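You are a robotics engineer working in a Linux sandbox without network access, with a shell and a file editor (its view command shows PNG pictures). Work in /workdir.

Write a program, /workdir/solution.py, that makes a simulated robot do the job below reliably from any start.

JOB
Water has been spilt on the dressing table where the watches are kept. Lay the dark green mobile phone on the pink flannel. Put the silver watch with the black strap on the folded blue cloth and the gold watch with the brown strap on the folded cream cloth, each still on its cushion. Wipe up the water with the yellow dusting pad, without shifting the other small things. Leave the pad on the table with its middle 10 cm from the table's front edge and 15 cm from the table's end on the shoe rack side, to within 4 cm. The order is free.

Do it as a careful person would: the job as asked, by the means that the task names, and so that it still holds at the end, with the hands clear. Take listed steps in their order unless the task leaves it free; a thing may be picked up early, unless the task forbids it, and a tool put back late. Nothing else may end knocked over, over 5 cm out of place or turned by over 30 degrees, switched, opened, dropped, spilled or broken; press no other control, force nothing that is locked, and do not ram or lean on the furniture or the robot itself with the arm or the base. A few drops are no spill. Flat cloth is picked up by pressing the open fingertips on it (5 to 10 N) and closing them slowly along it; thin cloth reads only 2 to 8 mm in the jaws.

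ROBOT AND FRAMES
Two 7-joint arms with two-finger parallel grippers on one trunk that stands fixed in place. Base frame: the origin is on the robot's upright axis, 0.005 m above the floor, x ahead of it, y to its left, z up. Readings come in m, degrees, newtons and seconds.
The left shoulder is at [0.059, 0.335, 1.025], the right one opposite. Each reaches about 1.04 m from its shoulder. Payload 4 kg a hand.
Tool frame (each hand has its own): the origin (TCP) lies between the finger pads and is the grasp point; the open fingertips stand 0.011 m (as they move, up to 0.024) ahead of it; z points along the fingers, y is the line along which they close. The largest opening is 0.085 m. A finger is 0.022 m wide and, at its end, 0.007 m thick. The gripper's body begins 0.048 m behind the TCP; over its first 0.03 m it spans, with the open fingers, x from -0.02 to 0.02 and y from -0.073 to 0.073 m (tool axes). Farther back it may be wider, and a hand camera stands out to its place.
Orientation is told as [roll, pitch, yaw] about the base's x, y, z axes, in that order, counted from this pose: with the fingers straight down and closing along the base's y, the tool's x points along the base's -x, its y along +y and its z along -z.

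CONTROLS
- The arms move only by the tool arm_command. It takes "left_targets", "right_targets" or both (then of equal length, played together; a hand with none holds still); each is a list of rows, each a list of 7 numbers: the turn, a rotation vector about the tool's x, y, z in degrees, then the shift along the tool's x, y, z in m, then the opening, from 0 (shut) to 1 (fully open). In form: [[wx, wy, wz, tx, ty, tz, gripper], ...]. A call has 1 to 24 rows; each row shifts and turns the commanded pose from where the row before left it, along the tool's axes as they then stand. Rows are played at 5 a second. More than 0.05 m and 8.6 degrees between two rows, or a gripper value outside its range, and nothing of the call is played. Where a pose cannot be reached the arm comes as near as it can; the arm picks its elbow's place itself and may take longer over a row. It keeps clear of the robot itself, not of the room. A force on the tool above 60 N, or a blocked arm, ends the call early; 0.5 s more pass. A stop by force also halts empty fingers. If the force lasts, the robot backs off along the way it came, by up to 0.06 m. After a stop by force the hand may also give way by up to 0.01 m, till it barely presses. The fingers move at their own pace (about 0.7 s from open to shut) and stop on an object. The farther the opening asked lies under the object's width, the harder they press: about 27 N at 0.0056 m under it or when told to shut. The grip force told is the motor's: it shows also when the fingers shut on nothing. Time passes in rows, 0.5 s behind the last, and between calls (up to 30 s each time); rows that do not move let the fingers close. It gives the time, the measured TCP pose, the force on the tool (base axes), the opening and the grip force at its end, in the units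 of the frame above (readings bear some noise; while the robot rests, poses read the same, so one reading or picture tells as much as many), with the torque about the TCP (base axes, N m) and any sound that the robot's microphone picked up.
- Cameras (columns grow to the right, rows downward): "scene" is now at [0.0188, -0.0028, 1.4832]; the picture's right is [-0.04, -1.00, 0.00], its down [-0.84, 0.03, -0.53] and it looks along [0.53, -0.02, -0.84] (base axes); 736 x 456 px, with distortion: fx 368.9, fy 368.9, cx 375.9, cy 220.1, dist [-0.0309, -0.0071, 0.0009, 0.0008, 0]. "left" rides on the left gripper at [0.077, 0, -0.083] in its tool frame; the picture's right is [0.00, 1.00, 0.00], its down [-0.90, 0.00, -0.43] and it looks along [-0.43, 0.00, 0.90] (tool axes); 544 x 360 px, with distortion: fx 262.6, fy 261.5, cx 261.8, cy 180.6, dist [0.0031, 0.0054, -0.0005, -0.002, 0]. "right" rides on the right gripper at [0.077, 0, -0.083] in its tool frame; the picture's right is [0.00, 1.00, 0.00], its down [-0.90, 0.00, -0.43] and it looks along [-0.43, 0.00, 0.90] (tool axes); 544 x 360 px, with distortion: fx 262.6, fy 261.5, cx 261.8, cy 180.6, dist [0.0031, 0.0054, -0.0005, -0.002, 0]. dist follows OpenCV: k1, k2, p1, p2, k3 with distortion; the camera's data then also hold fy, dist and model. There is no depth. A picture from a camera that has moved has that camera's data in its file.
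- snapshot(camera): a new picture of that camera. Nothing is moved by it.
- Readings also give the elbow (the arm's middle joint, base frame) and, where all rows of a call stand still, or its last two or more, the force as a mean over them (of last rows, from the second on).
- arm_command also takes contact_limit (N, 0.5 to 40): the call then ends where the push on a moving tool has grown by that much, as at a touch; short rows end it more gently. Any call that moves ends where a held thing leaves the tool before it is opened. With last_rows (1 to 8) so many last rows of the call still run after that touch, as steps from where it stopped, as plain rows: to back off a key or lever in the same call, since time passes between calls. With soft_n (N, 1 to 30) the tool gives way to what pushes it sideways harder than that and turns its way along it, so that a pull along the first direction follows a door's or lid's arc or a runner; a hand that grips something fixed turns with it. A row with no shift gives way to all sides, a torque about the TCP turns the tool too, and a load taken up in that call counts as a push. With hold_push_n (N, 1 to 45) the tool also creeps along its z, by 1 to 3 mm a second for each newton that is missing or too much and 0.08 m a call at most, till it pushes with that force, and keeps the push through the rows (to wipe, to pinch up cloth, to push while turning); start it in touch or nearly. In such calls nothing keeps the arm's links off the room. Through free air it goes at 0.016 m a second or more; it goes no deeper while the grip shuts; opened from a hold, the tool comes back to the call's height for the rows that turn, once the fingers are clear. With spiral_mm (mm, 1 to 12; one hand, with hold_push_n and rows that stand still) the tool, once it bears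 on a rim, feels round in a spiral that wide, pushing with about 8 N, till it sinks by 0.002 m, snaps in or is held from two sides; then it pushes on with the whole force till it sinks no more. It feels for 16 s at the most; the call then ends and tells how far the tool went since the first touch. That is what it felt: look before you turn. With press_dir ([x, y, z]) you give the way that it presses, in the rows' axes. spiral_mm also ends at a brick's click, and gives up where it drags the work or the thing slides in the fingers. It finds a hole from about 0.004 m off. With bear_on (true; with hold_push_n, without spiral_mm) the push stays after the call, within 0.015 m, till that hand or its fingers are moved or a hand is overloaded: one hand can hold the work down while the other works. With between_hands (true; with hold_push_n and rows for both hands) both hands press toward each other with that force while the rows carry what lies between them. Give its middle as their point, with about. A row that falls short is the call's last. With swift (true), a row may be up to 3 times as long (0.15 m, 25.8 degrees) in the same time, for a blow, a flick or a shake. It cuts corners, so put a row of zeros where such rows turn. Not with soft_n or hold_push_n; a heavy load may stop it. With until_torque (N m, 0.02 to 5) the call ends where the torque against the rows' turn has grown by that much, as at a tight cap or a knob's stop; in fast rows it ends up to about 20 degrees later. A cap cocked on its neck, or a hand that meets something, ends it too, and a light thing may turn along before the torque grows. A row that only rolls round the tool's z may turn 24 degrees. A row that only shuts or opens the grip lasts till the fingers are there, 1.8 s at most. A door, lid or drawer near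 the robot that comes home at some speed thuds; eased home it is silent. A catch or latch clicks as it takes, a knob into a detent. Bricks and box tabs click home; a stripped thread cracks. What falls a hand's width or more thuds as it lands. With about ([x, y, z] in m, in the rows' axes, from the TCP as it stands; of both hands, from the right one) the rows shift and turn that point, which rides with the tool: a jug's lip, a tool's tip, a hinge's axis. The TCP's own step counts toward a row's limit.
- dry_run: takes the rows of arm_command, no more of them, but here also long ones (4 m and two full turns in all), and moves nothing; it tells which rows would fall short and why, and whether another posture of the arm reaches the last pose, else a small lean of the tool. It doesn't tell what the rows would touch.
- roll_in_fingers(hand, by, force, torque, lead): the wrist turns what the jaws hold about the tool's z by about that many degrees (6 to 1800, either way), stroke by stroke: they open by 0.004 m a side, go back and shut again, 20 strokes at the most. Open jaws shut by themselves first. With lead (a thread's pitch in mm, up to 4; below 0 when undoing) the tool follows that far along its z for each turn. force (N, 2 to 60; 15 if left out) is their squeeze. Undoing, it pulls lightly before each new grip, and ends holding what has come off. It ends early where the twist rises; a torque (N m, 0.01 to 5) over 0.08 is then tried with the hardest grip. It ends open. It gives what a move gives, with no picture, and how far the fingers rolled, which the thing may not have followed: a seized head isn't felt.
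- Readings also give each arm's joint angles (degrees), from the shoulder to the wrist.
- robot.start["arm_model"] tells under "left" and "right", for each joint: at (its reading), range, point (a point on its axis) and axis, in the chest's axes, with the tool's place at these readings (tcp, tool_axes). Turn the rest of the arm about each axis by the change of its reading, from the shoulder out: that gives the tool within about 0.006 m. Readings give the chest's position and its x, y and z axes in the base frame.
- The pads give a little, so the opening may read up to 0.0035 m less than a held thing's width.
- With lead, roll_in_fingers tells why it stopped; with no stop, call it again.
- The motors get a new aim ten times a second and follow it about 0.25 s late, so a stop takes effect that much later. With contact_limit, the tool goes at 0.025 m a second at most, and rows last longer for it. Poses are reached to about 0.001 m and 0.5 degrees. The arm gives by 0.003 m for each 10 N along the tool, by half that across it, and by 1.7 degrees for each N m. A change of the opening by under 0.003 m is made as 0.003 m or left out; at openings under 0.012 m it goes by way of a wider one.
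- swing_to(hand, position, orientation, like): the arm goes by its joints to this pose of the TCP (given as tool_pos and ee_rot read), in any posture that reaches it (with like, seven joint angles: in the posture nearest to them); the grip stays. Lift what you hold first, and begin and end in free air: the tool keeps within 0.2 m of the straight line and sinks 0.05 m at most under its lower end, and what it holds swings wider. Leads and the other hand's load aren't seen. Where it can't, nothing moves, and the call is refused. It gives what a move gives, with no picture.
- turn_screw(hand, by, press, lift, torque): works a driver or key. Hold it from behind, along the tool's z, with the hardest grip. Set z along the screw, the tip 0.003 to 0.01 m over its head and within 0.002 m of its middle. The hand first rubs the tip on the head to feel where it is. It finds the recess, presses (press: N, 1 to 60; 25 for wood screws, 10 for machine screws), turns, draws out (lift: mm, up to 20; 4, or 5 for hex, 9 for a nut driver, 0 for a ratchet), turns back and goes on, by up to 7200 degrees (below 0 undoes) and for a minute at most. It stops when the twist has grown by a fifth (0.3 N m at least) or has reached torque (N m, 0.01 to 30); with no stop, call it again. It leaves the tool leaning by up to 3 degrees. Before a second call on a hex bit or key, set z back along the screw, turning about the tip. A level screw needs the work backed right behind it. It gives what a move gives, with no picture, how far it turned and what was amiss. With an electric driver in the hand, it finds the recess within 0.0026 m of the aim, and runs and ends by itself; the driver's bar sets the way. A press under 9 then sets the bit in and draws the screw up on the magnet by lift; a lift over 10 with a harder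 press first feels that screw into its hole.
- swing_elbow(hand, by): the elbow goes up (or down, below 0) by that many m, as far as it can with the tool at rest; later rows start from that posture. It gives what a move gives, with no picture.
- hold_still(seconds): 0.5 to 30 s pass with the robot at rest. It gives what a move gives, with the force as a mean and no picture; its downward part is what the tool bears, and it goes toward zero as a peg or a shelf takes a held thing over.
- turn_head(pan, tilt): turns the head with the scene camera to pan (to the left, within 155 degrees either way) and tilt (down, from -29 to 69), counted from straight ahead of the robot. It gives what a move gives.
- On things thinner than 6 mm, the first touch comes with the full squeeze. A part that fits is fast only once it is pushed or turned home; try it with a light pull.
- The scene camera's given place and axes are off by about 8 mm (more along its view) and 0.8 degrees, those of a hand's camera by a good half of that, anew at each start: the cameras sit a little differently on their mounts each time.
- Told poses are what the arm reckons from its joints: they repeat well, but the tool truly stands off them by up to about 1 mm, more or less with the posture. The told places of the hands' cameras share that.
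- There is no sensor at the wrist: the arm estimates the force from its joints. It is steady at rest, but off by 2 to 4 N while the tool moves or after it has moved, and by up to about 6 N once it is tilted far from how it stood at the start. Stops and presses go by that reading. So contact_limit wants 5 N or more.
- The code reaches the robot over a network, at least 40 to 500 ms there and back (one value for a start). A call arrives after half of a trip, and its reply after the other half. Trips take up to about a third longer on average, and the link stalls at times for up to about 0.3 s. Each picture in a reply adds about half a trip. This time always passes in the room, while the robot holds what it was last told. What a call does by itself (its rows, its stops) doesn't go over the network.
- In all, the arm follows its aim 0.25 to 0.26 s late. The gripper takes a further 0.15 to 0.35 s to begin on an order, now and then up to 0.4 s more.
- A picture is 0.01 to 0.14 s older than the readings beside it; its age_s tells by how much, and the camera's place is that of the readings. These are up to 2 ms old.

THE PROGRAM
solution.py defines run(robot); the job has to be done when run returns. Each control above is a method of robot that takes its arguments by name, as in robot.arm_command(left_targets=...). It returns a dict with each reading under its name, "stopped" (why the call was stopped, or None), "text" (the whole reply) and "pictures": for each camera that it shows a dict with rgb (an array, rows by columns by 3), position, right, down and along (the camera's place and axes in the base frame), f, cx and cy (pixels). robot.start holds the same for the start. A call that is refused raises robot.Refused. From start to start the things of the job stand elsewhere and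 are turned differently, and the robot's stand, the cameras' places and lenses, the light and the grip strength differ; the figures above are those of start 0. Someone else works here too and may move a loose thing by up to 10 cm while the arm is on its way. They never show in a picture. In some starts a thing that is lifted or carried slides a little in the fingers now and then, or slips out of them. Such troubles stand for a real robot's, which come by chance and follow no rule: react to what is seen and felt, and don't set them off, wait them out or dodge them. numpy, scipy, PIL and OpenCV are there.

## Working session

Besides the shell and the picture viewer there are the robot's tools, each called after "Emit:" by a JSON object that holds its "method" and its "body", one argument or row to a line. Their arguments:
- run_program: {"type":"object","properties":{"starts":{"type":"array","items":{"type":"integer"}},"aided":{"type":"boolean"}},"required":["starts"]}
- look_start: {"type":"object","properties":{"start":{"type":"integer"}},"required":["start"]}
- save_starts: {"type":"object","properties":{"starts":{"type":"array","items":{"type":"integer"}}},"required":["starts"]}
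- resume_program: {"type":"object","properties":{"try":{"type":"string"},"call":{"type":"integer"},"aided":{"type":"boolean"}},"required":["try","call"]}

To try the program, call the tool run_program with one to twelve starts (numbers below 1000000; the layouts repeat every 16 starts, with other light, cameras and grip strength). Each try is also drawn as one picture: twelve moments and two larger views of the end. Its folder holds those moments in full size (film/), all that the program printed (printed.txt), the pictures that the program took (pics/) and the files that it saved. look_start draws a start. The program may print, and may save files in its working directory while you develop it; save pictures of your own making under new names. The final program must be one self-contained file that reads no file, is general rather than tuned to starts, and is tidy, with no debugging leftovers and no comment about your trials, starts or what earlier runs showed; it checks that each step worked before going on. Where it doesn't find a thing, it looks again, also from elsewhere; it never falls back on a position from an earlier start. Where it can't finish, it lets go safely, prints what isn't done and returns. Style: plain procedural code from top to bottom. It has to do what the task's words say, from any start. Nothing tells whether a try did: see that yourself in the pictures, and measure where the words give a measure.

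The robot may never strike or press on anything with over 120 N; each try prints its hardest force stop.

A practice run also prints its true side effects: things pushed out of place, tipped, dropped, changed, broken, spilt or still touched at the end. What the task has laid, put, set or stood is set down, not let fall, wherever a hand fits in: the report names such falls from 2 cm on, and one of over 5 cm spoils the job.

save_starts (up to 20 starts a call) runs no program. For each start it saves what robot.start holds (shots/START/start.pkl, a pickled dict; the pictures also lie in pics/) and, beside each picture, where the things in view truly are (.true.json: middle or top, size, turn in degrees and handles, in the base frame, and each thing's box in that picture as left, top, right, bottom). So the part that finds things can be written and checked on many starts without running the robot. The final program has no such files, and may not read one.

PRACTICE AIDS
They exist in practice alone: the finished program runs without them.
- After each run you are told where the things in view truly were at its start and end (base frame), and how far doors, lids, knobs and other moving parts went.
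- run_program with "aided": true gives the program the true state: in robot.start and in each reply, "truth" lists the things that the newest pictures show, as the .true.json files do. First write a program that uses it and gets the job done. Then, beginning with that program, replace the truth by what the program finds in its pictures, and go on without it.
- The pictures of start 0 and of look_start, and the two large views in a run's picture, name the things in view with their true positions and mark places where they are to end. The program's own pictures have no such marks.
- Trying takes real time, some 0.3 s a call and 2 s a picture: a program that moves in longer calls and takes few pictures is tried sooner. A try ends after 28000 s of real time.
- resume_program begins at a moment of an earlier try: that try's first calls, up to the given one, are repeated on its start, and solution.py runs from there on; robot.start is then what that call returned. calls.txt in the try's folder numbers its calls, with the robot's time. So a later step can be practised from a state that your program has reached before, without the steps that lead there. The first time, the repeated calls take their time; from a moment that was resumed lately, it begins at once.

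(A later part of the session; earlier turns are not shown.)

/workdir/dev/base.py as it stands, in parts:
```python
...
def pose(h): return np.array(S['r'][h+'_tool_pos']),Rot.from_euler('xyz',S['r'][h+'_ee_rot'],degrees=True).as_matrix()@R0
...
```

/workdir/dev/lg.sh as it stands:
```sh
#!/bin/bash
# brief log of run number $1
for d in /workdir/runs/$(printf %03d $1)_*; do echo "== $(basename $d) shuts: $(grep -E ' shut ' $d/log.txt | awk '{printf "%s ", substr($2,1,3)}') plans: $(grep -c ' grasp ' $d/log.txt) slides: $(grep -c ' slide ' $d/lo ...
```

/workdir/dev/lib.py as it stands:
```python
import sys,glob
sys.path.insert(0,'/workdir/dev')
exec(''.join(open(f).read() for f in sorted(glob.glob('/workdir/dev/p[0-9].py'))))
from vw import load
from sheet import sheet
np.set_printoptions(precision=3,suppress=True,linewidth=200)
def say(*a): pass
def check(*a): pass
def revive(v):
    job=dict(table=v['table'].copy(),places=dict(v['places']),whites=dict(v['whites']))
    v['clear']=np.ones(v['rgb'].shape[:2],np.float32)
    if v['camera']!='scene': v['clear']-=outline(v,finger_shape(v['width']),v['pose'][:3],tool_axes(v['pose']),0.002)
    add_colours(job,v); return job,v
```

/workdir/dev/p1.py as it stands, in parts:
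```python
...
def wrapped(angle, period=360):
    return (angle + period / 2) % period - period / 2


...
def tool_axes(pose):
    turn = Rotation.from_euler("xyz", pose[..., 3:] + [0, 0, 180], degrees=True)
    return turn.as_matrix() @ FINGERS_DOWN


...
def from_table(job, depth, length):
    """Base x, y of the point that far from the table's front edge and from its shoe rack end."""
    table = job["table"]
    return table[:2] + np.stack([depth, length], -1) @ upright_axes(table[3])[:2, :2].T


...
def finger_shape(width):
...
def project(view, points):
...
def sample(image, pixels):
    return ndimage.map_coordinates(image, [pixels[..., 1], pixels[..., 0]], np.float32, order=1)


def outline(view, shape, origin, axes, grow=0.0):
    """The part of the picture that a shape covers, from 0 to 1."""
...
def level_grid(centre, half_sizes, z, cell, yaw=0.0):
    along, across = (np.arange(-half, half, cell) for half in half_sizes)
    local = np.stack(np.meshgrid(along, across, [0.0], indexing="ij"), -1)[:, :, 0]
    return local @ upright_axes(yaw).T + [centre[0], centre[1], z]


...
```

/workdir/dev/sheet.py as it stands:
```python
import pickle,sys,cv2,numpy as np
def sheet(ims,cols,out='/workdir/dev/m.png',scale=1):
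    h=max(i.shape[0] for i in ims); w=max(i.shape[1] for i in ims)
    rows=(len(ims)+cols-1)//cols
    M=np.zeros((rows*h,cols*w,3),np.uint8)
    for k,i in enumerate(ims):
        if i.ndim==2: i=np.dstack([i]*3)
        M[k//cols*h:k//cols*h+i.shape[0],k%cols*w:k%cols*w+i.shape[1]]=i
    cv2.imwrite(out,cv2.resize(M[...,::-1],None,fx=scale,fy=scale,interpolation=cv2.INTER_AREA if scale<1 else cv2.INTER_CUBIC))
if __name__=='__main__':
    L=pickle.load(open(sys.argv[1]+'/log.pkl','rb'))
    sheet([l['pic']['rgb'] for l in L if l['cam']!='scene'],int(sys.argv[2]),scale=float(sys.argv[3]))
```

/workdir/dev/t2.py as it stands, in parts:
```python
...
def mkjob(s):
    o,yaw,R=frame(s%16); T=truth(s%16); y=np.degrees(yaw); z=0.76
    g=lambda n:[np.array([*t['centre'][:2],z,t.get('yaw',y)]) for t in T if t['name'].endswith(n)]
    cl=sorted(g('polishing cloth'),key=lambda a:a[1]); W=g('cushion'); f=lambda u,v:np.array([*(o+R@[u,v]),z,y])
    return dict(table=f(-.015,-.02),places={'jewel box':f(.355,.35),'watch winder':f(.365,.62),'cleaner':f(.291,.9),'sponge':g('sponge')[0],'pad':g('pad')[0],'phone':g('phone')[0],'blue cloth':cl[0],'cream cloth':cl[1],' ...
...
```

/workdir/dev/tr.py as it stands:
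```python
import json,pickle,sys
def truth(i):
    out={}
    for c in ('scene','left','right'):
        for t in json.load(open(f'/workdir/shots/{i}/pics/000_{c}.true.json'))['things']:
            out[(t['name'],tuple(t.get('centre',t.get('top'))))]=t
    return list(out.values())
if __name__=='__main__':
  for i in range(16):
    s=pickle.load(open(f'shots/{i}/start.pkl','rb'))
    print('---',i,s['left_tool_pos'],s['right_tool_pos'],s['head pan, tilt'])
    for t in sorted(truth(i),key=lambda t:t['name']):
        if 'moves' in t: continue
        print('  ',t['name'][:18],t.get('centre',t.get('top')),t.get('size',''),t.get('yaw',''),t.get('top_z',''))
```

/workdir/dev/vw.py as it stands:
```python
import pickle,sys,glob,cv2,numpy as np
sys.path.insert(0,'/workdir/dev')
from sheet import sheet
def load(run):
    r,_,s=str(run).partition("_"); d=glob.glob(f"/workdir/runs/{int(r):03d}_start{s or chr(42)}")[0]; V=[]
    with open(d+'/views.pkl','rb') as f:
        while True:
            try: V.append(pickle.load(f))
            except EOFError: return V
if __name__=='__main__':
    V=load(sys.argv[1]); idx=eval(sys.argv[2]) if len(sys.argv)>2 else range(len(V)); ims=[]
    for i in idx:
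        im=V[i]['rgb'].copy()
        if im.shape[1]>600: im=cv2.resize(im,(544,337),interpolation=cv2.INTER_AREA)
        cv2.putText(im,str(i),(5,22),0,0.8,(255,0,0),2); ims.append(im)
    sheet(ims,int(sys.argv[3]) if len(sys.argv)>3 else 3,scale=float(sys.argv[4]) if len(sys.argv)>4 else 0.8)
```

Emit:
{"method": "run_program", "body": {
  "starts": [2,8,9,14],
  "aided": true
}}

```text
start 2: the program ran to its end; ended at 369 s after 152 calls; force stops 0; side effects: none; picture: runs/012_start2/film.png
truly, at the start (base frame, m): mobile phone middle [0.655, -0.223, 0.764], turned 169.0 degrees; make-up flannel middle [0.836, -0.429, 0.763], its own corners [[0.747, -0.511, 0.763], [0.914, -0.518, 0.763], [0.923, -0.351, 0.763], [0.756, -0.344, 0.763]], 100% lying open; automatic watch on its cushion middle [0.501, 0.1, 0.779], turned 117.0 degrees; polishing cloth middle [0.555, 0.237, 0.766], turned 2.0 degrees; automatic watch on its cushion middle [0.794, -0.041, 0.779], turned 81.0 degrees; polishing cloth middle [0.551, 0.45, 0.766], turned 91.0 degrees; dusting pad middle [0.568, -0.293, 0.775]; dressing table top [0.728, 0.525, 0.76], turned 2.0 degrees; make-up sponge middle [0.562, -0.166, 0.778]; ultrasonic cleaner start button middle [0.69, 0.283, 0.852], slid to -0.0 (shut 0.0, open 0.004); watch winder power switch middle [0.78, 0.08, 0.808], slid to 0.0 (shut 0.0, open 0.028); musical jewel box crank middle [0.756, -0.271, 0.796], turned to 0.0 degrees (shut 0.0, open 360.0); ultrasonic cleaner lid middle [0.779, 0.347, 0.854], turned to -0.0 degrees (shut 0.0, open 100.0); ultrasonic cleaner middle [0.757, 0.346, 0.805], turned -88.0 degrees; watch winder cup middle [0.848, 0.069, 0.841], turned to -0.0 degrees (shut 0.0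, open 360.0); musical jewel box lid middle [0.835, -0.201, 0.851], turned to -0.0 degrees (shut 0.0, open 100.0)
truly, at the end (base frame, m): mobile phone middle [0.837, -0.432, 0.769], turned -95.0 degrees; make-up flannel middle [0.836, -0.429, 0.763], its own corners [[0.747, -0.511, 0.763], [0.914, -0.518, 0.763], [0.923, -0.351, 0.763], [0.756, -0.344, 0.763]], 100% lying open; automatic watch on its cushion middle [0.555, 0.236, 0.791], turned 118.0 degrees; polishing cloth middle [0.555, 0.237, 0.766], turned 2.0 degrees; automatic watch on its cushion middle [0.794, -0.041, 0.779], turned 81.0 degrees; polishing cloth middle [0.551, 0.45, 0.766], turned 91.0 degrees; dusting pad middle [0.584, -0.432, 0.775]; dressing table top [0.728, 0.525, 0.76], turned 2.0 degrees; stand of gel nail tips middle [0.58, 0.593, 0.77], turned -88.0 degrees; ultrasonic cleaner start button middle [0.69, 0.283, 0.852], slid to -0.0 (shut 0.0, open 0.004); nail lamp start button middle [0.78, 0.597, 0.864], slid to -0.0 (shut 0.0, open 0.004); stand of gel nail tips middle [0.574, 0.718, 0.77], turned -88.0 degrees; ultrasonic cleaner lid middle [0.779, 0.347, 0.854], turned to -0.0 degrees (shut 0.0, open 100.0); ultrasonic cleaner middle [0.757, 0.346, 0.805], turned -88.0 degrees; blusher compact lid middle [0.5, 0.8, 0.779], turned to -0.0 degrees (shut 0.0, open 100.0); make-up sponge middle [0.562, -0.166, 0.778]
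truly, parts that move: ultrasonic cleaner start button slides from 0 (shut) to 4 (open) mm: -0 at the start, -0 to -0 on the way, -0 at the end; watch winder power switch slides from 0 (shut) to 28 (open) mm: 0 at the start, 0 to 0 on the way, 0 at the end; musical jewel box crank turns from 0 (shut) to 360 (open) degrees: 0 at the start, 0 to 0 on the way, 0 at the end; ultrasonic cleaner lid turns from 0 (shut) to 100 (open) degrees: -0 at the start, -0 to -0 on the way, -0 at the end; watch winder cup turns from 0 (shut) to 360 (open) degrees: -0 at the start, -0 to -0 on the way, -0 at the end; musical jewel box lid turns from 0 (shut) to 100 (open) degrees: -0 at the start, -0 to -0 on the way, -0 at the end; nail lamp start button slides from 0 (shut) to 4 (open) mm: -0 at the start, -0 to -0 on the way, -0 at the end; blusher compact lid turns from 0 (shut) to 100 (open) degrees: -0 at the start, -0 to -0 on the way, -0 at the end
Not done: putting the gold watch on the cream cloth

start 8: the program ran to its end; ended at 309 s after 123 calls; force stops 0; side effects: none; picture: runs/012_start8/film.png
truly, at the start (base frame, m): mobile phone middle [0.776, -0.044, 0.772], turned 89.0 degrees; make-up flannel middle [0.853, -0.426, 0.771], its own corners [[0.759, -0.503, 0.771], [0.925, -0.52, 0.771], [0.944, -0.353, 0.771], [0.778, -0.336, 0.771]], 100% lying open; automatic watch on its cushion middle [0.84, 0.188, 0.787], turned -177.0 degrees; polishing cloth middle [0.613, 0.256, 0.774], turned -1.0 degrees; automatic watch on its cushion middle [0.62, 0.124, 0.787], turned 151.0 degrees; polishing cloth middle [0.616, 0.446, 0.774], turned -1.0 degrees; dusting pad middle [0.593, -0.274, 0.783]; dressing table top [0.803, 0.533, 0.768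], turned -1.0 degrees; ultrasonic cleaner start button middle [0.75, 0.293, 0.86], slid to -0.0 (shut 0.0, open 0.004); make-up sponge middle [0.595, -0.147, 0.786]; watch winder power switch middle [0.828, 0.086, 0.816], slid to 0.0 (shut 0.0, open 0.028); ultrasonic cleaner lid middle [0.843, 0.352, 0.862], turned to -0.0 degrees (shut 0.0, open 100.0); ultrasonic cleaner middle [0.821, 0.352, 0.813], turned -91.0 degrees; musical jewel box crank middle [0.783, -0.263, 0.804], turned to 0.0 degrees (shut 0.0, open 360.0); watch winder cup middle [0.895, 0.071, 0.849], turned to -0.0 degrees (shut 0.0, open 360.0)
truly, at the end (base frame, m): mobile phone middle [0.851, -0.424, 0.778], turned 85.0 degrees; make-up flannel middle [0.853, -0.426, 0.771], its own corners [[0.759, -0.503, 0.771], [0.925, -0.52, 0.771], [0.944, -0.353, 0.771], [0.778, -0.336, 0.771]], 100% lying open; automatic watch on its cushion middle [0.61, 0.261, 0.799], turned -156.0 degrees; polishing cloth middle [0.612, 0.256, 0.774], turned -1.0 degrees; automatic watch on its cushion middle [0.615, 0.449, 0.799], turned 149.0 degrees; polishing cloth middle [0.616, 0.446, 0.774], turned -1.0 degrees; dusting pad middle [0.601, -0.415, 0.783]; dressing table top [0.803, 0.533, 0.768], turned -1.0 degrees; stand of gel nail tips middle [0.659, 0.61, 0.778], turned -91.0 degrees; ultrasonic cleaner start button middle [0.75, 0.293, 0.86], slid to -0.0 (shut 0.0, open 0.004); stand of gel nail tips middle [0.661, 0.735, 0.778], turned -91.0 degrees
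truly, parts that move: ultrasonic cleaner start button slides from 0 (shut) to 4 (open) mm: -0 at the start, -0 to -0 on the way, -0 at the end; watch winder power switch slides from 0 (shut) to 28 (open) mm: 0 at the start, 0 to 0 on the way, 0 at the end; ultrasonic cleaner lid turns from 0 (shut) to 100 (open) degrees: -0 at the start, -0 to -0 on the way, -0 at the end; musical jewel box crank turns from 0 (shut) to 360 (open) degrees: 0 at the start, 0 to 0 on the way, 0 at the end; watch winder cup turns from 0 (shut) to 360 (open) degrees: -0 at the start, -0 to -0 on the way, -0 at the end; musical jewel box lid turns from 0 (shut) to 100 (open) degrees: -0 at the start, -0 to -0 on the way, -0 at the end; right dressing chest jewellery drawer slides from 0 (shut) to 360 (open) mm: 0 at the start, 0 to 0 on the way, 0 at the end; right dressing chest perfume drawer slides from 0 (shut) to 360 (open) mm: 0 at the start, 0 to 0 on the way, 0 at the end

start 9: the program ran to its end; ended at 1034 s after 393 calls; force stops 0; side effects: none; picture: runs/012_start9/film.png
truly, at the start (base frame, m): mobile phone middle [0.736, -0.049, 0.762], turned 4.0 degrees; make-up flannel middle [0.87, -0.388, 0.761], its own corners [[0.783, -0.472, 0.761], [0.949, -0.476, 0.761], [0.955, -0.309, 0.761], [0.788, -0.305, 0.761]], 100% lying open; automatic watch on its cushion middle [0.837, -0.011, 0.777], turned -63.0 degrees; polishing cloth middle [0.553, 0.231, 0.764], turned -91.0 degrees; automatic watch on its cushion middle [0.59, 0.109, 0.777], turned 95.0 degrees; polishing cloth middle [0.523, 0.418, 0.764], turned -176.0 degrees; dusting pad middle [0.599, -0.258, 0.773]; dressing table top [0.743, 0.563, 0.758], turned 4.0 degrees; make-up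 sponge middle [0.59, -0.131, 0.776]; musical jewel box crank middle [0.787, -0.231, 0.794], turned to 0.0 degrees (shut 0.0, open 360.0); musical jewel box lid middle [0.864, -0.161, 0.849], turned to -0.0 degrees (shut 0.0, open 100.0); musical jewel box middle [0.873, -0.16, 0.803], turned -86.0 degrees; ultrasonic cleaner start button middle [0.71, 0.32, 0.85], slid to -0.0 (shut 0.0, open 0.004); right dressing chest jewellery drawer middle [0.741, -0.299, 0.607], slid to 0.0 (shut 0.0, open 0.36); watch winder power switch middle [0.804, 0.12, 0.806], slid to 0.0 (shut 0.0, open 0.028)
truly, at the end (base frame, m): mobile phone middle [0.871, -0.388, 0.768], turned -90.0 degrees; make-up flannel middle [0.87, -0.388, 0.761], its own corners [[0.783, -0.472, 0.761], [0.949, -0.476, 0.761], [0.955, -0.309, 0.761], [0.788, -0.305, 0.761]], 100% lying open; automatic watch on its cushion middle [0.548, 0.242, 0.789], turned -54.0 degrees; polishing cloth middle [0.553, 0.231, 0.764], turned -91.0 degrees; automatic watch on its cushion middle [0.59, 0.109, 0.777], turned 95.0 degrees; polishing cloth middle [0.523, 0.418, 0.764], turned -176.0 degrees; dusting pad middle [0.621, -0.393, 0.773]; dressing table top [0.743, 0.563, 0.758], turned 4.0 degrees; stand of gel nail tips middle [0.593, 0.629, 0.768], turned -86.0 degrees; ultrasonic cleaner start button middle [0.71, 0.32, 0.85], slid to -0.0 (shut 0.0, open 0.004); ultrasonic cleaner lid middle [0.798, 0.386, 0.852], turned to -0.0 degrees (shut 0.0, open 100.0); nail lamp start button middle [0.793, 0.636, 0.862], slid to -0.0 (shut 0.0, open 0.004); ultrasonic cleaner middle [0.775, 0.385, 0.803], turned -86.0 degrees; stand of gel nail tips middle [0.585, 0.753, 0.768], turned -86.0 degrees
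truly, parts that move: musical jewel box crank turns from 0 (shut) to 360 (open) degrees: 0 at the start, 0 to 0 on the way, 0 at the end; musical jewel box lid turns from 0 (shut) to 100 (open) degrees: -0 at the start, -0 to -0 on the way, -0 at the end; ultrasonic cleaner start button slides from 0 (shut) to 4 (open) mm: -0 at the start, -0 to -0 on the way, -0 at the end; right dressing chest jewellery drawer slides from 0 (shut) to 360 (open) mm: 0 at the start, 0 to 0 on the way, 0 at the end; watch winder power switch slides from 0 (shut) to 28 (open) mm: 0 at the start, 0 to 0 on the way, 0 at the end; ultrasonic cleaner lid turns from 0 (shut) to 100 (open) degrees: -0 at the start, -0 to -0 on the way, -0 at the end; nail lamp start button slides from 0 (shut) to 4 (open) mm: -0 at the start, -0 to -0 on the way, -0 at the end; watch winder cup turns from 0 (shut) to 360 (open) degrees: -0 at the start, -0 to 0.1 on the way, 0.1 at the end
Not done: putting the gold watch on the cream cloth
Not done: putting the silver watch on the blue cloth

start 14: the program ran to its end; ended at 364 s after 139 calls; force stops 0; side effects: none; picture: runs/012_start14/film.png
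truly, at the start (base frame, m): mobile phone middle [0.709, -0.216, 0.765], turned 85.0 degrees; make-up flannel middle [0.846, -0.48, 0.763], its own corners [[0.75, -0.554, 0.763], [0.915, -0.575, 0.763], [0.939, -0.41, 0.763], [0.773, -0.389, 0.763]], 100% lying open; automatic watch on its cushion middle [0.542, 0.014, 0.78], turned -123.0 degrees; polishing cloth middle [0.622, 0.207, 0.766], turned -2.0 degrees; automatic watch on its cushion middle [0.904, 0.13, 0.78], turned -147.0 degrees; polishing cloth middle [0.63, 0.397, 0.766], turned -2.0 degrees; dusting pad middle [0.59, -0.322, 0.775]; dressing table top [0.819, 0.479, 0.76], turned -2.0 degrees; make-up sponge middle [0.594, -0.195, 0.779]; musical jewel box crank middle [0.78, -0.315, 0.796], turned to 0.0 degrees (shut 0.0, open 360.0); ultrasonic cleaner start button middle [0.761, 0.242, 0.853], slid to -0.0 (shut 0.0, open 0.004); musical jewel box lid middle [0.864, -0.253, 0.851], turned to -0.0 degrees (shut 0.0, open 100.0); musical jewel box middle [0.873, -0.254, 0.805], turned -92.0 degrees; ultrasonic cleaner lid middle [0.855, 0.298, 0.854], turned to -0.0 degrees (shut 0.0, open 100.0); ultrasonic cleaner middle [0.833, 0.299, 0.805], turned -92.0 degrees; watch winder power switch middle [0.833, 0.032, 0.808], slid to 0.0 (shut 0.0, open 0.028)
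truly, at the end (base frame, m): mobile phone middle [0.848, -0.483, 0.77], turned 80.0 degrees; make-up flannel middle [0.846, -0.48, 0.763], its own corners [[0.75, -0.554, 0.763], [0.915, -0.575, 0.763], [0.939, -0.41, 0.763], [0.773, -0.389, 0.763]], 100% lying open; automatic watch on its cushion middle [0.622, 0.208, 0.792], turned -125.0 degrees; polishing cloth middle [0.622, 0.207, 0.766], turned -2.0 degrees; automatic watch on its cushion middle [0.629, 0.395, 0.792], turned -63.0 degrees; polishing cloth middle [0.63, 0.397, 0.766], turned -2.0 degrees; dusting pad middle [0.6, -0.463, 0.775]; dressing table top [0.819, 0.479, 0.76], turned -2.0 degrees; stand of gel nail tips middle [0.677, 0.56, 0.77], turned -92.0 degrees; stand of gel nail tips middle [0.682, 0.685, 0.77], turned -92.0 degrees; make-up sponge middle [0.594, -0.195, 0.779]
truly, parts that move: musical jewel box crank turns from 0 (shut) to 360 (open) degrees: 0 at the start, 0 to 0 on the way, 0 at the end; ultrasonic cleaner start button slides from 0 (shut) to 4 (open) mm: -0 at the start, -0 to -0 on the way, -0 at the end; musical jewel box lid turns from 0 (shut) to 100 (open) degrees: -0 at the start, -0 to -0 on the way, -0 at the end; ultrasonic cleaner lid turns from 0 (shut) to 100 (open) degrees: -0 at the start, -0 to -0 on the way, -0 at the end; watch winder power switch slides from 0 (shut) to 28 (open) mm: 0 at the start, 0 to 0 on the way, 0 at the end; right dressing chest jewellery drawer slides from 0 (shut) to 360 (open) mm: 0 at the start, 0 to 0 on the way, 0 at the end; watch winder cup turns from 0 (shut) to 360 (open) degrees: -0 at the start, -0 to -0 on the way, -0 at the end; nail lamp start button slides from 0 (shut) to 4 (open) mm: -0 at the start, -0 to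 -0 on the way, -0 at the end
```

```bash
cd /workdir; dev/lg.sh 12 330 6
```

```text
== 012_start14 shuts: gol gol sil pad pho  plans: 5 slides: 0
353 UNDONE []
== 012_start2 shuts: sil pad pho  plans: 13 slides: 0
65 DRY 8 left hand would fall short: row 5, 6 (row 5: the arm would meet the other arm; short by 0.121 m and 0.0 degrees; another posture of the arm reaches the last pose)
65 DRY 8 left hand would fall short: row 5, 6 (row 5: the arm would meet the other arm; short by 0.123 m and 0.0 degrees; another posture of the arm reaches the last pose)
65 DRY 8 left hand would fall short: row 4, 5, 6 (row 4: the arm would meet the other arm; short by 0.048 m and 3.0 degrees; another posture of the arm reaches the last pose)
65 DRY 9 left hand would fall short: row 5, 6, 7, 8, 9 (row 5: the arm would meet the other arm; short by 0.019 m and 5.0 degrees; another posture of the arm reaches the last pose)
154 SHORT [0.011 0.003 0. 1.5 0.343 0.4 ]
261 UNDONE ['gold watch']
== 012_start8 shuts: gol sil pad pho  plans: 4 slides: 0
299 UNDONE []
== 012_start9 shuts: sil pad pho pad pad  plans: 13 slides: 3
400 DRY 6 right hand would fall short: row 3, 4, 5 (row 3: the arm would meet the other arm; short by 0.166 m and 22.0 degrees; another posture of the arm reaches the last pose)
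485 UNDONE ['gold watch', 'silver watch', 'water']
684 SHORT [0.119 0.072 0.003 0.3 0.071 0.8 ]
686 SHORT [0.047 0.289 0.011 0.2 0.171 1.3 ]
694 SHORT [0.002 0.003 0.082 0.3 0.1 0.6 ]
695 SHORT [ 0.035 0.005 0.066 0.3 25.8 87.4 ]
```

```bash
cd /workdir && grep -vE 'route|touch|stroke|^[0-9]+ v[0-9]+$' runs/012_start9/log.txt | sed 's/  */ /g; s/array//' | awk '$1<75 || ($1>215 && $1<490 && $2 !~ /^v/) || /puddle/ || /UNDONE/' | cut -c1-190 | head -40; python3 dev/vw.py 12_9 "[1,2,3,4,5,6]" 3 0.8
```

```text
18 offset [-0.001 -0.001 -0.003] 0.7353
36 offset [-0.003 0. 0. ] 0.8105
39 v6 spon[1 8]/3 pad[0 1]/3 phon[ 0 -2]/-1 flan[0 0]/87
54 table 0.7578 0.7578 [-3.0, 0.4, 4.9] [0.758]
56 v6 jewe@[372 364]/3 watc@[386 635]/3 clea@[311 914]/3 spon[1 9]/3 pad[-1 1]/3 phon[ 1 -2]/0 blue[-1 2]/0 flan[0 1]/87 silv[0 0]/-1
235 silver watch shut 0.0479 40.3 [-3.2, -4.1, 2.6]
245 silver watch down 0.0072 0.0467 [-2.0, -4.9, -0.8]
260 puddle [0.098 0.515] 648
260 pad grasp [ 0. 0. -86.] (0, ([ 1., 0., 0., 0., -0.]), 71) 0.4 [ 0.618 -0.391 0.758 4.279]
264 pad grasp [ 0. 0. -86.] (0, ([ 1., 0., 0., 0., -0.]), 71) 0.4 [ 0.618 -0.391 0.758 4.279]
285 pad shut 0.042 7.0 [-0.7, -0.9, 4.0]
291 pad down 0.0056 0.042 [-0.6, -1.2, 2.4]
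305 phone grasp [ 0. 19. 102.] (2, ([ 0., 0., 19., 20., 2.]), 8) 9.1 None
305 slide right [ 0. 12. 11.844] [-0.014 0.002 0. 20.974] [ 0.713 -0.048 0.758 32.818]
326 pressed [ 0.002 0.001 -0.001 0. 0.1 -0.482] [-1.3, -2.1, 6.2]
330 slid [0.8, 0.1, 6.4]
336 phone grasp [ 0. 19. 104.] (2, ([ 0., 0., 19., 19., 2.]), 12) 6.9 None
336 slide right [ 0. 12. 14.111] [-0.017 0.01 0. 13.209] [ 0.706 -0.041 0.758 27.32 ]
356 pressed [ 0.002 0. -0.001 0. 0.3 -0.058] [-0.9, -1.2, 5.5]
359 slid [2.7, -2.7, 7.4]
364 phone grasp [ 0. 19. 109.] (2, ([ 0., 0., 19., 10., 1.]), 17) 2.4 None
364 slide left [ 0. 12. 18.897] [-0.017 0.01 0. 13.209] [ 0.696 -0.034 0.758 32.106]
392 pressed [ 0.001 0. -0. 0. 0.2 0.106] [-3.5, -2.3, 4.9]
395 slid [1.3, -5.4, 5.4]
400 phone grasp [ 0. 19. -67.] (0, ([ 0., 0., 19., -0., -0.]), 41) 0.6 [ 0.871 -0.387 0.764 90. ]
400 DRY 6 right hand would fall short: row 3, 4, 5 (row 3: the arm would meet the other arm; short by 0.166 m and 22.0 degrees; another posture of the arm reaches the last pose)
400 phone grasp [ 0. 20. 113.] (2, ([ 0., 0., 20., 1., 0.]), 20) 1.1 [ 0.871 -0.387 0.764 -90. ]
425 phone shut 0.0683 39.6 [0.3, -1.2, 0.0]
445 phone down -0.0012 0.0683 [-2.2, -0.2, 2.5]
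485 UNDONE ['gold watch', 'silver watch', 'water']
655 puddle [0.098 0.515] 657
695 puddle [0.098 0.515] 657
726 UNDONE ['gold watch', 'silver watch', 'water', 'pad', 'phone']
903 puddle [0.097 0.516] 634
1016 UNDONE ['gold watch', 'silver watch']
```

View /workdir/dev/m.png

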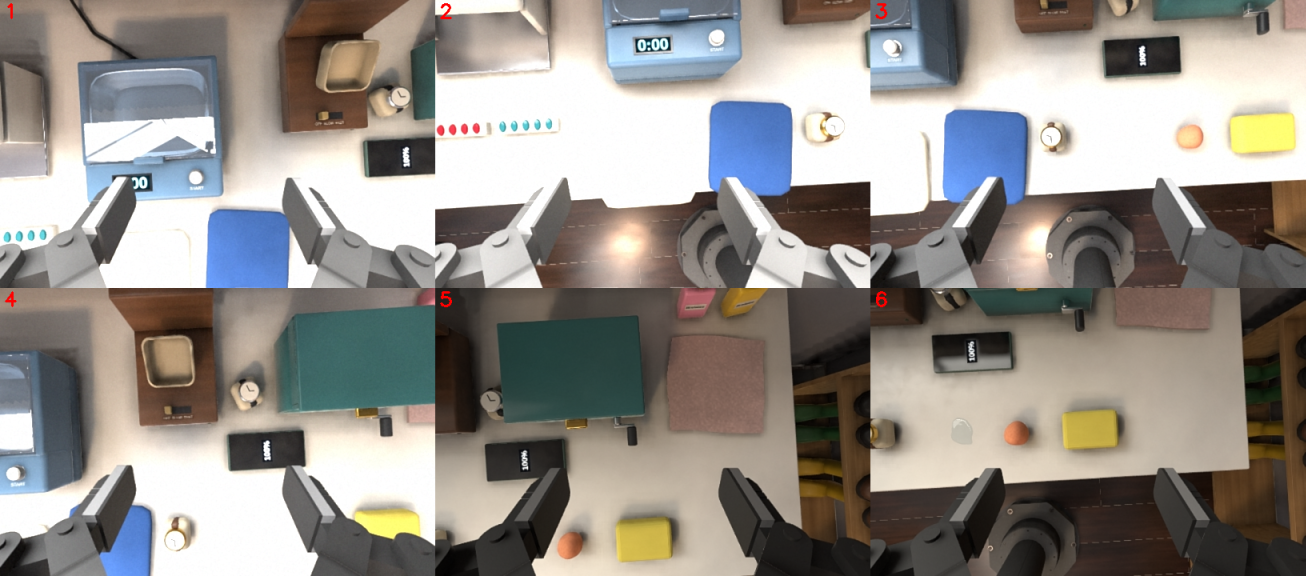

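```bash
cd /workdir && python3 - <<'E'
import sys,time,pickle; sys.path.insert(0,'/workdir/dev')
from lib import *
def lev(job,v,u,l):
    px=project(v,np.array([*from_table(job,u,l),job['table'][2]])); h,w=v['rgb'].shape[:2]
    if not(5<px[0]<w-5 and 5<px[1]<h*.6): return -1
    return int(np.median(v['rgb'][int(px[1])-3:int(px[1])+4,int(px[0])-3:int(px[0])+4,1]))
for r in ('10','11_1','12_2','12_8','12_9','12_14'):
    V=load(r); job=dict(table=V[-1]['table'])
    for c in ('scene','left','right'):
        L=[lev(job,v,.17,.6) for v in V if v['camera']==c and v['position'][2]>1.0]
        print(r,c[0],[x for x in L if x>0][:9],end=' ')
    print()
from tf import frame
for s in range(16):
    S=pickle.load(open(f'/workdir/shots/{s}/start.pkl','rb')); P=S['pictures']
    print(s,*['%s mean %d sat %.2f'%(c[0],P[c]['rgb'].mean(),(P[c]['rgb'].min(2)>248).mean()) for c in ('scene','left','right')],end=' | ' if s%2==0 else '\n')
V=load('12_9'); print([(i,round(v['time']),v['camera'][0]) for i,v in enumerate(V) if 200<v['time']<300])
E
```

```text
10 s [208, 209] 10 l [144, 164, 160, 195] 10 r [247, 197, 227, 232, 213] 
11_1 s [199] 11_1 l [163, 186, 168, 219, 165, 175] 11_1 r [221, 222, 220] 
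12_2 s [157] 12_2 l [147, 176, 169, 166, 169, 140, 170, 149, 170] 12_2 r [219, 224, 206, 222, 234, 225] 
12_8 s [172] 12_8 l [179, 157, 171, 183, 193, 164, 174] 12_8 r [217, 230, 234] 
12_9 s [174] 12_9 l [255, 255, 254, 255, 255, 254, 255, 254, 255] 12_9 r [207, 210, 195, 190, 201, 203, 206, 194, 203] 
12_14 s [188] 12_14 l [167, 176, 182, 165, 199, 152, 188] 12_14 r [206, 205, 203, 238] 
0 s mean 93 sat 0.01 l mean 114 sat 0.08 r mean 92 sat 0.05 | 1 s mean 84 sat 0.00 l mean 102 sat 0.06 r mean 82 sat 0.00
2 s mean 76 sat 0.00 l mean 102 sat 0.00 r mean 110 sat 0.09 | 3 s mean 84 sat 0.01 l mean 110 sat 0.05 r mean 95 sat 0.03
4 s mean 95 sat 0.03 l mean 89 sat 0.05 r mean 97 sat 0.01 | 5 s mean 108 sat 0.06 l mean 111 sat 0.02 r mean 75 sat 0.00
6 s mean 106 sat 0.02 l mean 109 sat 0.06 r mean 95 sat 0.03 | 7 s mean 111 sat 0.03 l mean 89 sat 0.00 r mean 90 sat 0.04
8 s mean 102 sat 0.01 l mean 98 sat 0.01 r mean 91 sat 0.00 | 9 s mean 96 sat 0.00 l mean 138 sat 0.22 r mean 102 sat 0.00
10 s mean 96 sat 0.00 l mean 93 sat 0.00 r mean 111 sat 0.01 | 11 s mean 92 sat 0.00 l mean 107 sat 0.00 r mean 115 sat 0.03
12 s mean 102 sat 0.06 l mean 90 sat 0.03 r mean 90 sat 0.00 | 13 s mean 96 sat 0.03 l mean 85 sat 0.00 r mean 95 sat 0.00
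14 s mean 104 sat 0.03 l mean 101 sat 0.02 r mean 101 sat 0.00 | 15 s mean 102 sat 0.01 l mean 109 sat 0.05 r mean 97 sat 0.01
[(28, 211, 'l'), (29, 221, 'l'), (30, 227, 'l'), (31, 243, 'l'), (32, 252, 'l'), (33, 260, 'r'), (34, 264, 'r'), (35, 274, 'r'), (36, 279, 'r')]
```

```bash
cd /workdir && python3 dev/vw.py 12_9 "[0,28,30,31,32,33]" 3 0.8; grep -E '^(2[0-9][0-9]|6[5-9][0-9]) ' runs/012_start9/log.txt | grep -vE '^[0-9]+ v[0-9]+$' | sed 's/  */ /g' | awk '$1>240' | cut -c1-150 | head -40
```

```text
243 v31 blue[0 1]/0
245 touch [ 0.541 0.241 0.807 12. 19.3 39.8 ] [-2.0, -4.9, -0.8]
245 silver watch down 0.0072 0.0467 [-2.0, -4.9, -0.8]
252 v32 blue[-1 0]/-1 silv[ 0 -1]/0 gold[-1 1]/1
252 v32 silv[ 0 -1]/0 gold[-1 1]/1
260 v33 spon[ 3 -8]/3 phon[ 1 -1]/-2
260 v33 pad[0 0]/3
260 puddle [0.098 0.515] 648
260 pad grasp [ 0. 0. -86.] (0, array([ 1., 0., 0., 0., -0.]), 71) 0.4 [ 0.618 -0.391 0.758 4.279]
264 v34 spon[ 2 -8]/3 phon[ 1 -1]/-1
264 v34 pad[0 0]/3
264 pad grasp [ 0. 0. -86.] (0, array([ 1., 0., 0., 0., -0.]), 71) 0.4 [ 0.618 -0.391 0.758 4.279]
274 v35 spon[ 2 11]/3
274 v35 pad[ 0 -2]/3
279 v36 pad[ 0 -1]/3
285 pad shut 0.042 7.0 [-0.7, -0.9, 4.0]
285 route [[90, 283, 12], [107, 244, 24], [100, 150, 18]]
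291 touch [ 0.618 -0.391 0.792 0.3 0.2 -85. ] [-0.6, -1.2, 2.4]
291 pad down 0.0056 0.042 [-0.6, -1.2, 2.4]
655 v84 pad[0 0]/4
655 puddle [0.098 0.515] 657
655 pad grasp [ 0. 0. -85.] (0, array([ 1., 0., 0., 0., -0.]), 97) 0.4 [ 0.618 -0.391 0.758 4.279]
664 v85 pad[ 1 -2]/4
668 v86 pad[ 0 -1]/4
675 pad shut 0.0423 7.5 [0.3, -0.6, 2.7]
675 route [[100, 150, 11], [100, 150, 30], [196, 447, 24], [123, 522, 24], [52, 517, 18]]
684 SHORT [0.119 0.072 0.003 0.3 0.071 0.8 ]
684 route [[166, 437, 29], [166, 437, 44], [178, 357, 24], [101, 171, 24], [100, 150, 18]]
686 SHORT [0.047 0.289 0.011 0.2 0.171 1.3 ]
690 touch [ 0.665 -0.102 0.791 0.1 -0.1 -86.3 ] [-1.2, -0.9, 2.8]
690 pad down 0.004 0.042 [-1.2, -0.9, 2.8]
694 SHORT [0.002 0.003 0.082 0.3 0.1 0.6 ]
695 SHORT [ 0.035 0.005 0.066 0.3 25.8 87.4 ]
695 v87 spon[7 5]/3
695 v87 pad[ 0 -1]/3
695 puddle [0.098 0.515] 657
695 pad grasp [ 0. 0. 83.] (2, array([-10., 0., 0., 7., 1.]), 4) 11.9 [ 0.618 -0.391 0.758 5. ]
695 DRY 7 right hand would fall short: row 1, 2, 3, 4, 5 (row 1: joint 1 at its end (1 is at the shoulder); short by 0.011 m and 29.0 degrees; another
695 pad grasp [ 0. 20. -97.] (0, array([-10., 0., 20., -7., 0.]), 5) 12.1 [ 0.618 -0.391 0.758 4.988]
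695 DRY 4 right hand would fall short: row 1, 2, 3 (row 1: joint 1 at its end (1 is at the shoulder); short by 0.068 m and 23.0 degrees; another postu
```

View /workdir/dev/m.png

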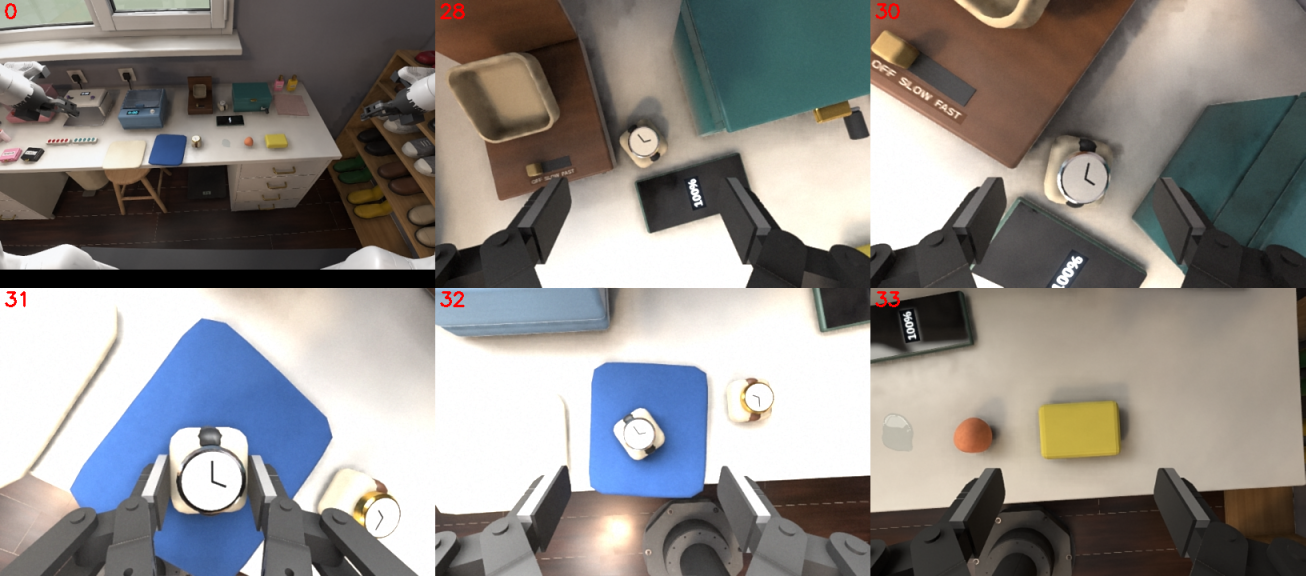

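```bash
cd /workdir && grep -h 'silver watch grasp' runs/012_start9/log.txt | sed 's/  */ /g' | cut -c1-120 | head -3; grep -hE 'gold watch (grasp|shut|down)|route' runs/012_start14/log.txt | sed 's/  */ /g' | cut -c1-150 | head -8; python3 - <<'E'
import sys,time,pickle; sys.path.insert(0,'/workdir/dev')
from lib import *
for r,t0,t1 in (('10',305,340),('11_1',245,280),('12_9',300,405)):
    V=load(r); last=None
    for v in V:
        T=[t for t in v['truth'] or [] if 'phone' in t['name']]
        if T and t0<v['time']<t1 and (T[0]['centre'],T[0]['yaw'])!=last: last=(T[0]['centre'],T[0]['yaw']); print(r,round(v['time']),last,end='; ')
    print()
S=pickle.load(open('/workdir/shots/0/start.pkl','rb'))
for h in ('left','right'):
    m=S['arm_model'][h]; print(h,[j['range'] for j in (m['joints'] if 'joints' in m else m)])
E
```

```text
178 silver watch grasp [ 14. -22. 111.] (3, array([ -2., 14., -22., -1., -1.]), 15) 5.6 [ 0.552 0.233 0.77 -127.798]
211 silver watch grasp [12. 19. 41.] (2, array([11., 12., 19., -2., 9.]), 5) 12.8 [ 0.552 0.233 0.77 -65.145]
73 gold watch grasp [ -20. -24. -128.] (3, array([ 12., -20., -24., -1., -7.]), 7) 15.6 [ 0.631 0.398 0.772 110.284]
97 gold watch shut 0.0589 29.6 [-0.3, -0.4, 4.2]
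97 route None
99 gold watch down 0.0058 0.0589 [-1.8, -0.2, 0.3]
109 gold watch grasp [ -20. -24. -126.] (3, array([ 10., -20., -24., 2., -4.]), 8) 13.5 [ 0.631 0.398 0.772 112.356]
133 gold watch shut 0.0595 30.1 [-0.7, 0.3, 4.1]
133 route [[379, 758, 11], [285, 755, 24], [239, 757, 24], [98, 832, 44], [99, 1011, 30]]
146 gold watch down 0.0054 0.0573 [1.2, 0.0, 3.0]
10 308 ([0.714, -0.319, 0.769], -13.0); 10 334 ([0.691, -0.355, 0.769], -24.0); 
11_1 246 ([0.75, -0.145, 0.773], 15.0); 11_1 277 ([0.728, -0.149, 0.773], 27.0); 
12_9 305 ([0.726, -0.05, 0.762], 11.0); 12_9 336 ([0.722, -0.05, 0.762], 14.0); 12_9 364 ([0.711, -0.043, 0.762], 19.0); 12_9 400 ([0.701, -0.04, 0.762], 24.0); Traceback (most recent call last):
  File "<stdin>", line 11, in <module>
TypeError: string indices must be integers, not 'str'
```

Emit:
{"method": "save_starts", "body": {
  "starts": [32,33,34,35,36,37,38,39,40,41,42,43,44,45,46,47,48,49,50,51]
}}

```text
shots/32: start.pkl, pics/000_scene.true.json, pics/000_right.true.json, pics/000_left.true.json
shots/33: start.pkl, pics/000_scene.true.json, pics/000_right.true.json, pics/000_left.true.json
shots/34: start.pkl, pics/000_scene.true.json, pics/000_right.true.json, pics/000_left.true.json
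shots/35: start.pkl, pics/000_scene.true.json, pics/000_right.true.json, pics/000_left.true.json
shots/36: start.pkl, pics/000_scene.true.json, pics/000_right.true.json, pics/000_left.true.json
shots/37: start.pkl, pics/000_scene.true.json, pics/000_right.true.json, pics/000_left.true.json
shots/38: start.pkl, pics/000_scene.true.json, pics/000_right.true.json, pics/000_left.true.json
shots/39: start.pkl, pics/000_scene.true.json, pics/000_right.true.json, pics/000_left.true.json
shots/40: start.pkl, pics/000_scene.true.json, pics/000_right.true.json, pics/000_left.true.json
shots/41: start.pkl, pics/000_scene.true.json, pics/000_right.true.json, pics/000_left.true.json
shots/42: start.pkl, pics/000_scene.true.json, pics/000_right.true.json, pics/000_left.true.json
shots/43: start.pkl, pics/000_scene.true.json, pics/000_right.true.json, pics/000_left.true.json
shots/44: start.pkl, pics/000_scene.true.json, pics/000_right.true.json, pics/000_left.true.json
shots/45: start.pkl, pics/000_scene.true.json, pics/000_right.true.json, pics/000_left.true.json
shots/46: start.pkl, pics/000_scene.true.json, pics/000_right.true.json, pics/000_left.true.json
shots/47: start.pkl, pics/000_scene.true.json, pics/000_right.true.json, pics/000_left.true.json
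shots/48: start.pkl, pics/000_scene.true.json, pics/000_right.true.json, pics/000_left.true.json
shots/49: start.pkl, pics/000_scene.true.json, pics/000_right.true.json, pics/000_left.true.json
shots/50: start.pkl, pics/000_scene.true.json, pics/000_right.true.json, pics/000_left.true.json
shots/51: start.pkl, pics/000_scene.true.json, pics/000_right.true.json, pics/000_left.true.json
```

Emit:
{"method": "save_starts", "body": {
  "starts": [52,53,54,55,56,57,58,59,60,61,62,63,64,65,66,67,68,69,70,71]
}}

```text
shots/52: start.pkl, pics/000_scene.true.json, pics/000_right.true.json, pics/000_left.true.json
shots/53: start.pkl, pics/000_scene.true.json, pics/000_right.true.json, pics/000_left.true.json
shots/54: start.pkl, pics/000_scene.true.json, pics/000_right.true.json, pics/000_left.true.json
shots/55: start.pkl, pics/000_scene.true.json, pics/000_right.true.json, pics/000_left.true.json
shots/56: start.pkl, pics/000_scene.true.json, pics/000_right.true.json, pics/000_left.true.json
shots/57: start.pkl, pics/000_scene.true.json, pics/000_right.true.json, pics/000_left.true.json
shots/58: start.pkl, pics/000_scene.true.json, pics/000_right.true.json, pics/000_left.true.json
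shots/59: start.pkl, pics/000_scene.true.json, pics/000_right.true.json, pics/000_left.true.json
shots/60: start.pkl, pics/000_scene.true.json, pics/000_right.true.json, pics/000_left.true.json
shots/61: start.pkl, pics/000_scene.true.json, pics/000_right.true.json, pics/000_left.true.json
shots/62: start.pkl, pics/000_scene.true.json, pics/000_right.true.json, pics/000_left.true.json
shots/63: start.pkl, pics/000_scene.true.json, pics/000_right.true.json, pics/000_left.true.json
shots/64: start.pkl, pics/000_scene.true.json, pics/000_right.true.json, pics/000_left.true.json
shots/65: start.pkl, pics/000_scene.true.json, pics/000_right.true.json, pics/000_left.true.json
shots/66: start.pkl, pics/000_scene.true.json, pics/000_right.true.json, pics/000_left.true.json
shots/67: start.pkl, pics/000_scene.true.json, pics/000_right.true.json, pics/000_left.true.json
shots/68: start.pkl, pics/000_scene.true.json, pics/000_right.true.json, pics/000_left.true.json
shots/69: start.pkl, pics/000_scene.true.json, pics/000_right.true.json, pics/000_left.true.json
shots/70: start.pkl, pics/000_scene.true.json, pics/000_right.true.json, pics/000_left.true.json
shots/71: start.pkl, pics/000_scene.true.json, pics/000_right.true.json, pics/000_left.true.json
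```

```bash
cd /workdir && cat > dev/t6.py <<'E'
import sys,time,pickle; sys.path.insert(0,'/workdir/dev')
from lib import *
from t2 import mkjob
from tr import truth
STARTS=[*range(16),*range(32,72)]
def startview(s,c):
    S=pickle.load(open(f'/workdir/shots/{s}/start.pkl','rb')); job=mkjob(s); job['whites']={}
    z=[t['centre'][2]-.015 for t in truth(s) if t['name']=='dusting pad'][0]; job['table'][2]=z
    for p in job['places'].values(): p[2]=z
    v=dict(S['pictures'][c],camera=c); v['clear']=np.ones(v['rgb'].shape[:2],np.float32)
    if c!='scene':
        e=S[c+'_ee_rot']; pose=np.array([*S[c+'_tool_pos'],e[0],e[1],wrapped(e[2]-180)]); v['clear']-=outline(v,finger_shape(.085),pose[:3],tool_axes(pose),.008)
    return job,v
if __name__=='__main__':
  R={}
  for s in STARTS:
    for c in ('scene','left','right'):
        job,v=startview(s,c); z=job['table'][2]
        for n,g in (('cream',level_grid(job['places']['cream cloth'],(.04,.04),z+.012,.004)),('wet',level_grid(from_table(job,.06,.47),(.02,.015),z,.002))):
            px=project(v,g).reshape(-1,2); px=px[sample(v['clear'],px)>.9]
            if len(px)>40: R.setdefault((c,n),[]).append((s,*[np.percentile(sample(v['rgb'][...,k],px),60) for k in range(3)]))
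  for k,a in R.items():
    a=np.array(a); m=a[:,1:].max(1); print(k,len(a),np.percentile(m,[0,25,50,75,90]).round(),'clipped:',[(int(r[0]),*r[1:].astype(int).tolist()) for r in a[m>249]])
  m=pickle.load(open('/workdir/shots/0/start.pkl','rb'))['arm_model']['right']; print(m.get('range'))
E
python3 dev/t6.py
```

```text
('scene', 'cream') 56 [214. 243. 251. 255. 255.] clipped: [(0, 252, 248, 230), (4, 254, 254, 247), (5, 255, 255, 254), (7, 255, 255, 250), (12, 254, 254, 254), (13, 254, 254, 242), (14, 254, 251, 233), (33, 254, 249, 227), (35, 254, 249, 226), (39, 250, 240, 226), (40, 254, 254, 254), (41, 254, 253, 240), (42, 248, 251, 235), (43, 254, 254, 249), (45, 254, 252, 232), (46, 252, 244, 220), (48, 254, 254, 243), (50, 253, 234, 206), (51, 254, 254, 245), (52, 254, 254, 254), (57, 254, 252, 237), (58, 251, 253, 246), (60, 254, 254, 242), (61, 254, 254, 254), (63, 254, 251, 228), (65, 255, 254, 224), (66, 254, 254, 254), (70, 250, 254, 250), (71, 254, 254, 253)]
('scene', 'wet') 56 [176. 201. 210. 225. 242.] clipped: [(7, 254, 237, 211), (40, 254, 254, 254), (52, 250, 248, 241), (66, 254, 254, 242), (71, 254, 244, 231)]
('left', 'cream') 54 [213. 243. 254. 255. 255.] clipped: [(0, 254, 254, 254), (1, 254, 254, 253), (3, 255, 255, 248), (5, 254, 254, 235), (6, 254, 254, 250), (8, 254, 243, 212), (9, 254, 254, 254), (10, 253, 241, 208), (12, 248, 249, 242), (14, 254, 251, 224), (15, 253, 252, 238), (33, 254, 253, 227), (34, 254, 254, 252), (38, 251, 253, 250), (40, 254, 241, 219), (41, 252, 243, 224), (42, 254, 254, 239), (43, 254, 251, 221), (45, 254, 254, 253), (46, 254, 253, 235), (48, 254, 252, 230), (49, 254, 246, 225), (52, 252, 254, 254), (56, 255, 254, 234), (57, 254, 254, 235), (59, 254, 254, 245), (60, 254, 254, 254), (63, 250, 232, 208), (64, 254, 254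, 235), (66, 255, 255, 248), (68, 254, 254, 245), (69, 254, 247, 222), (71, 254, 254, 239)]
('left', 'wet') 54 [172. 197. 208. 223. 233.] clipped: [(9, 254, 254, 254)]
('right', 'wet') 55 [199. 224. 240. 250. 255.] clipped: [(0, 248, 254, 241), (2, 254, 253, 249), (6, 249, 239, 235), (10, 250, 245, 235), (15, 250, 238, 232), (35, 254, 254, 254), (40, 254, 253, 248), (44, 254, 254, 254), (46, 254, 254, 249), (48, 249, 243, 235), (50, 254, 254, 254), (52, 253, 254, 254), (59, 249, 254, 254), (63, 252, 250, 250), (66, 254, 254, 244), (68, 250, 250, 253), (70, 255, 255, 255)]
[[-175.0, 175.0], [-126.0, 126.0], [-175.0, 175.0], [2.0, 145.0], [-175.0, 175.0], [-117.0, 117.0], [-175.0, 175.0]]
```

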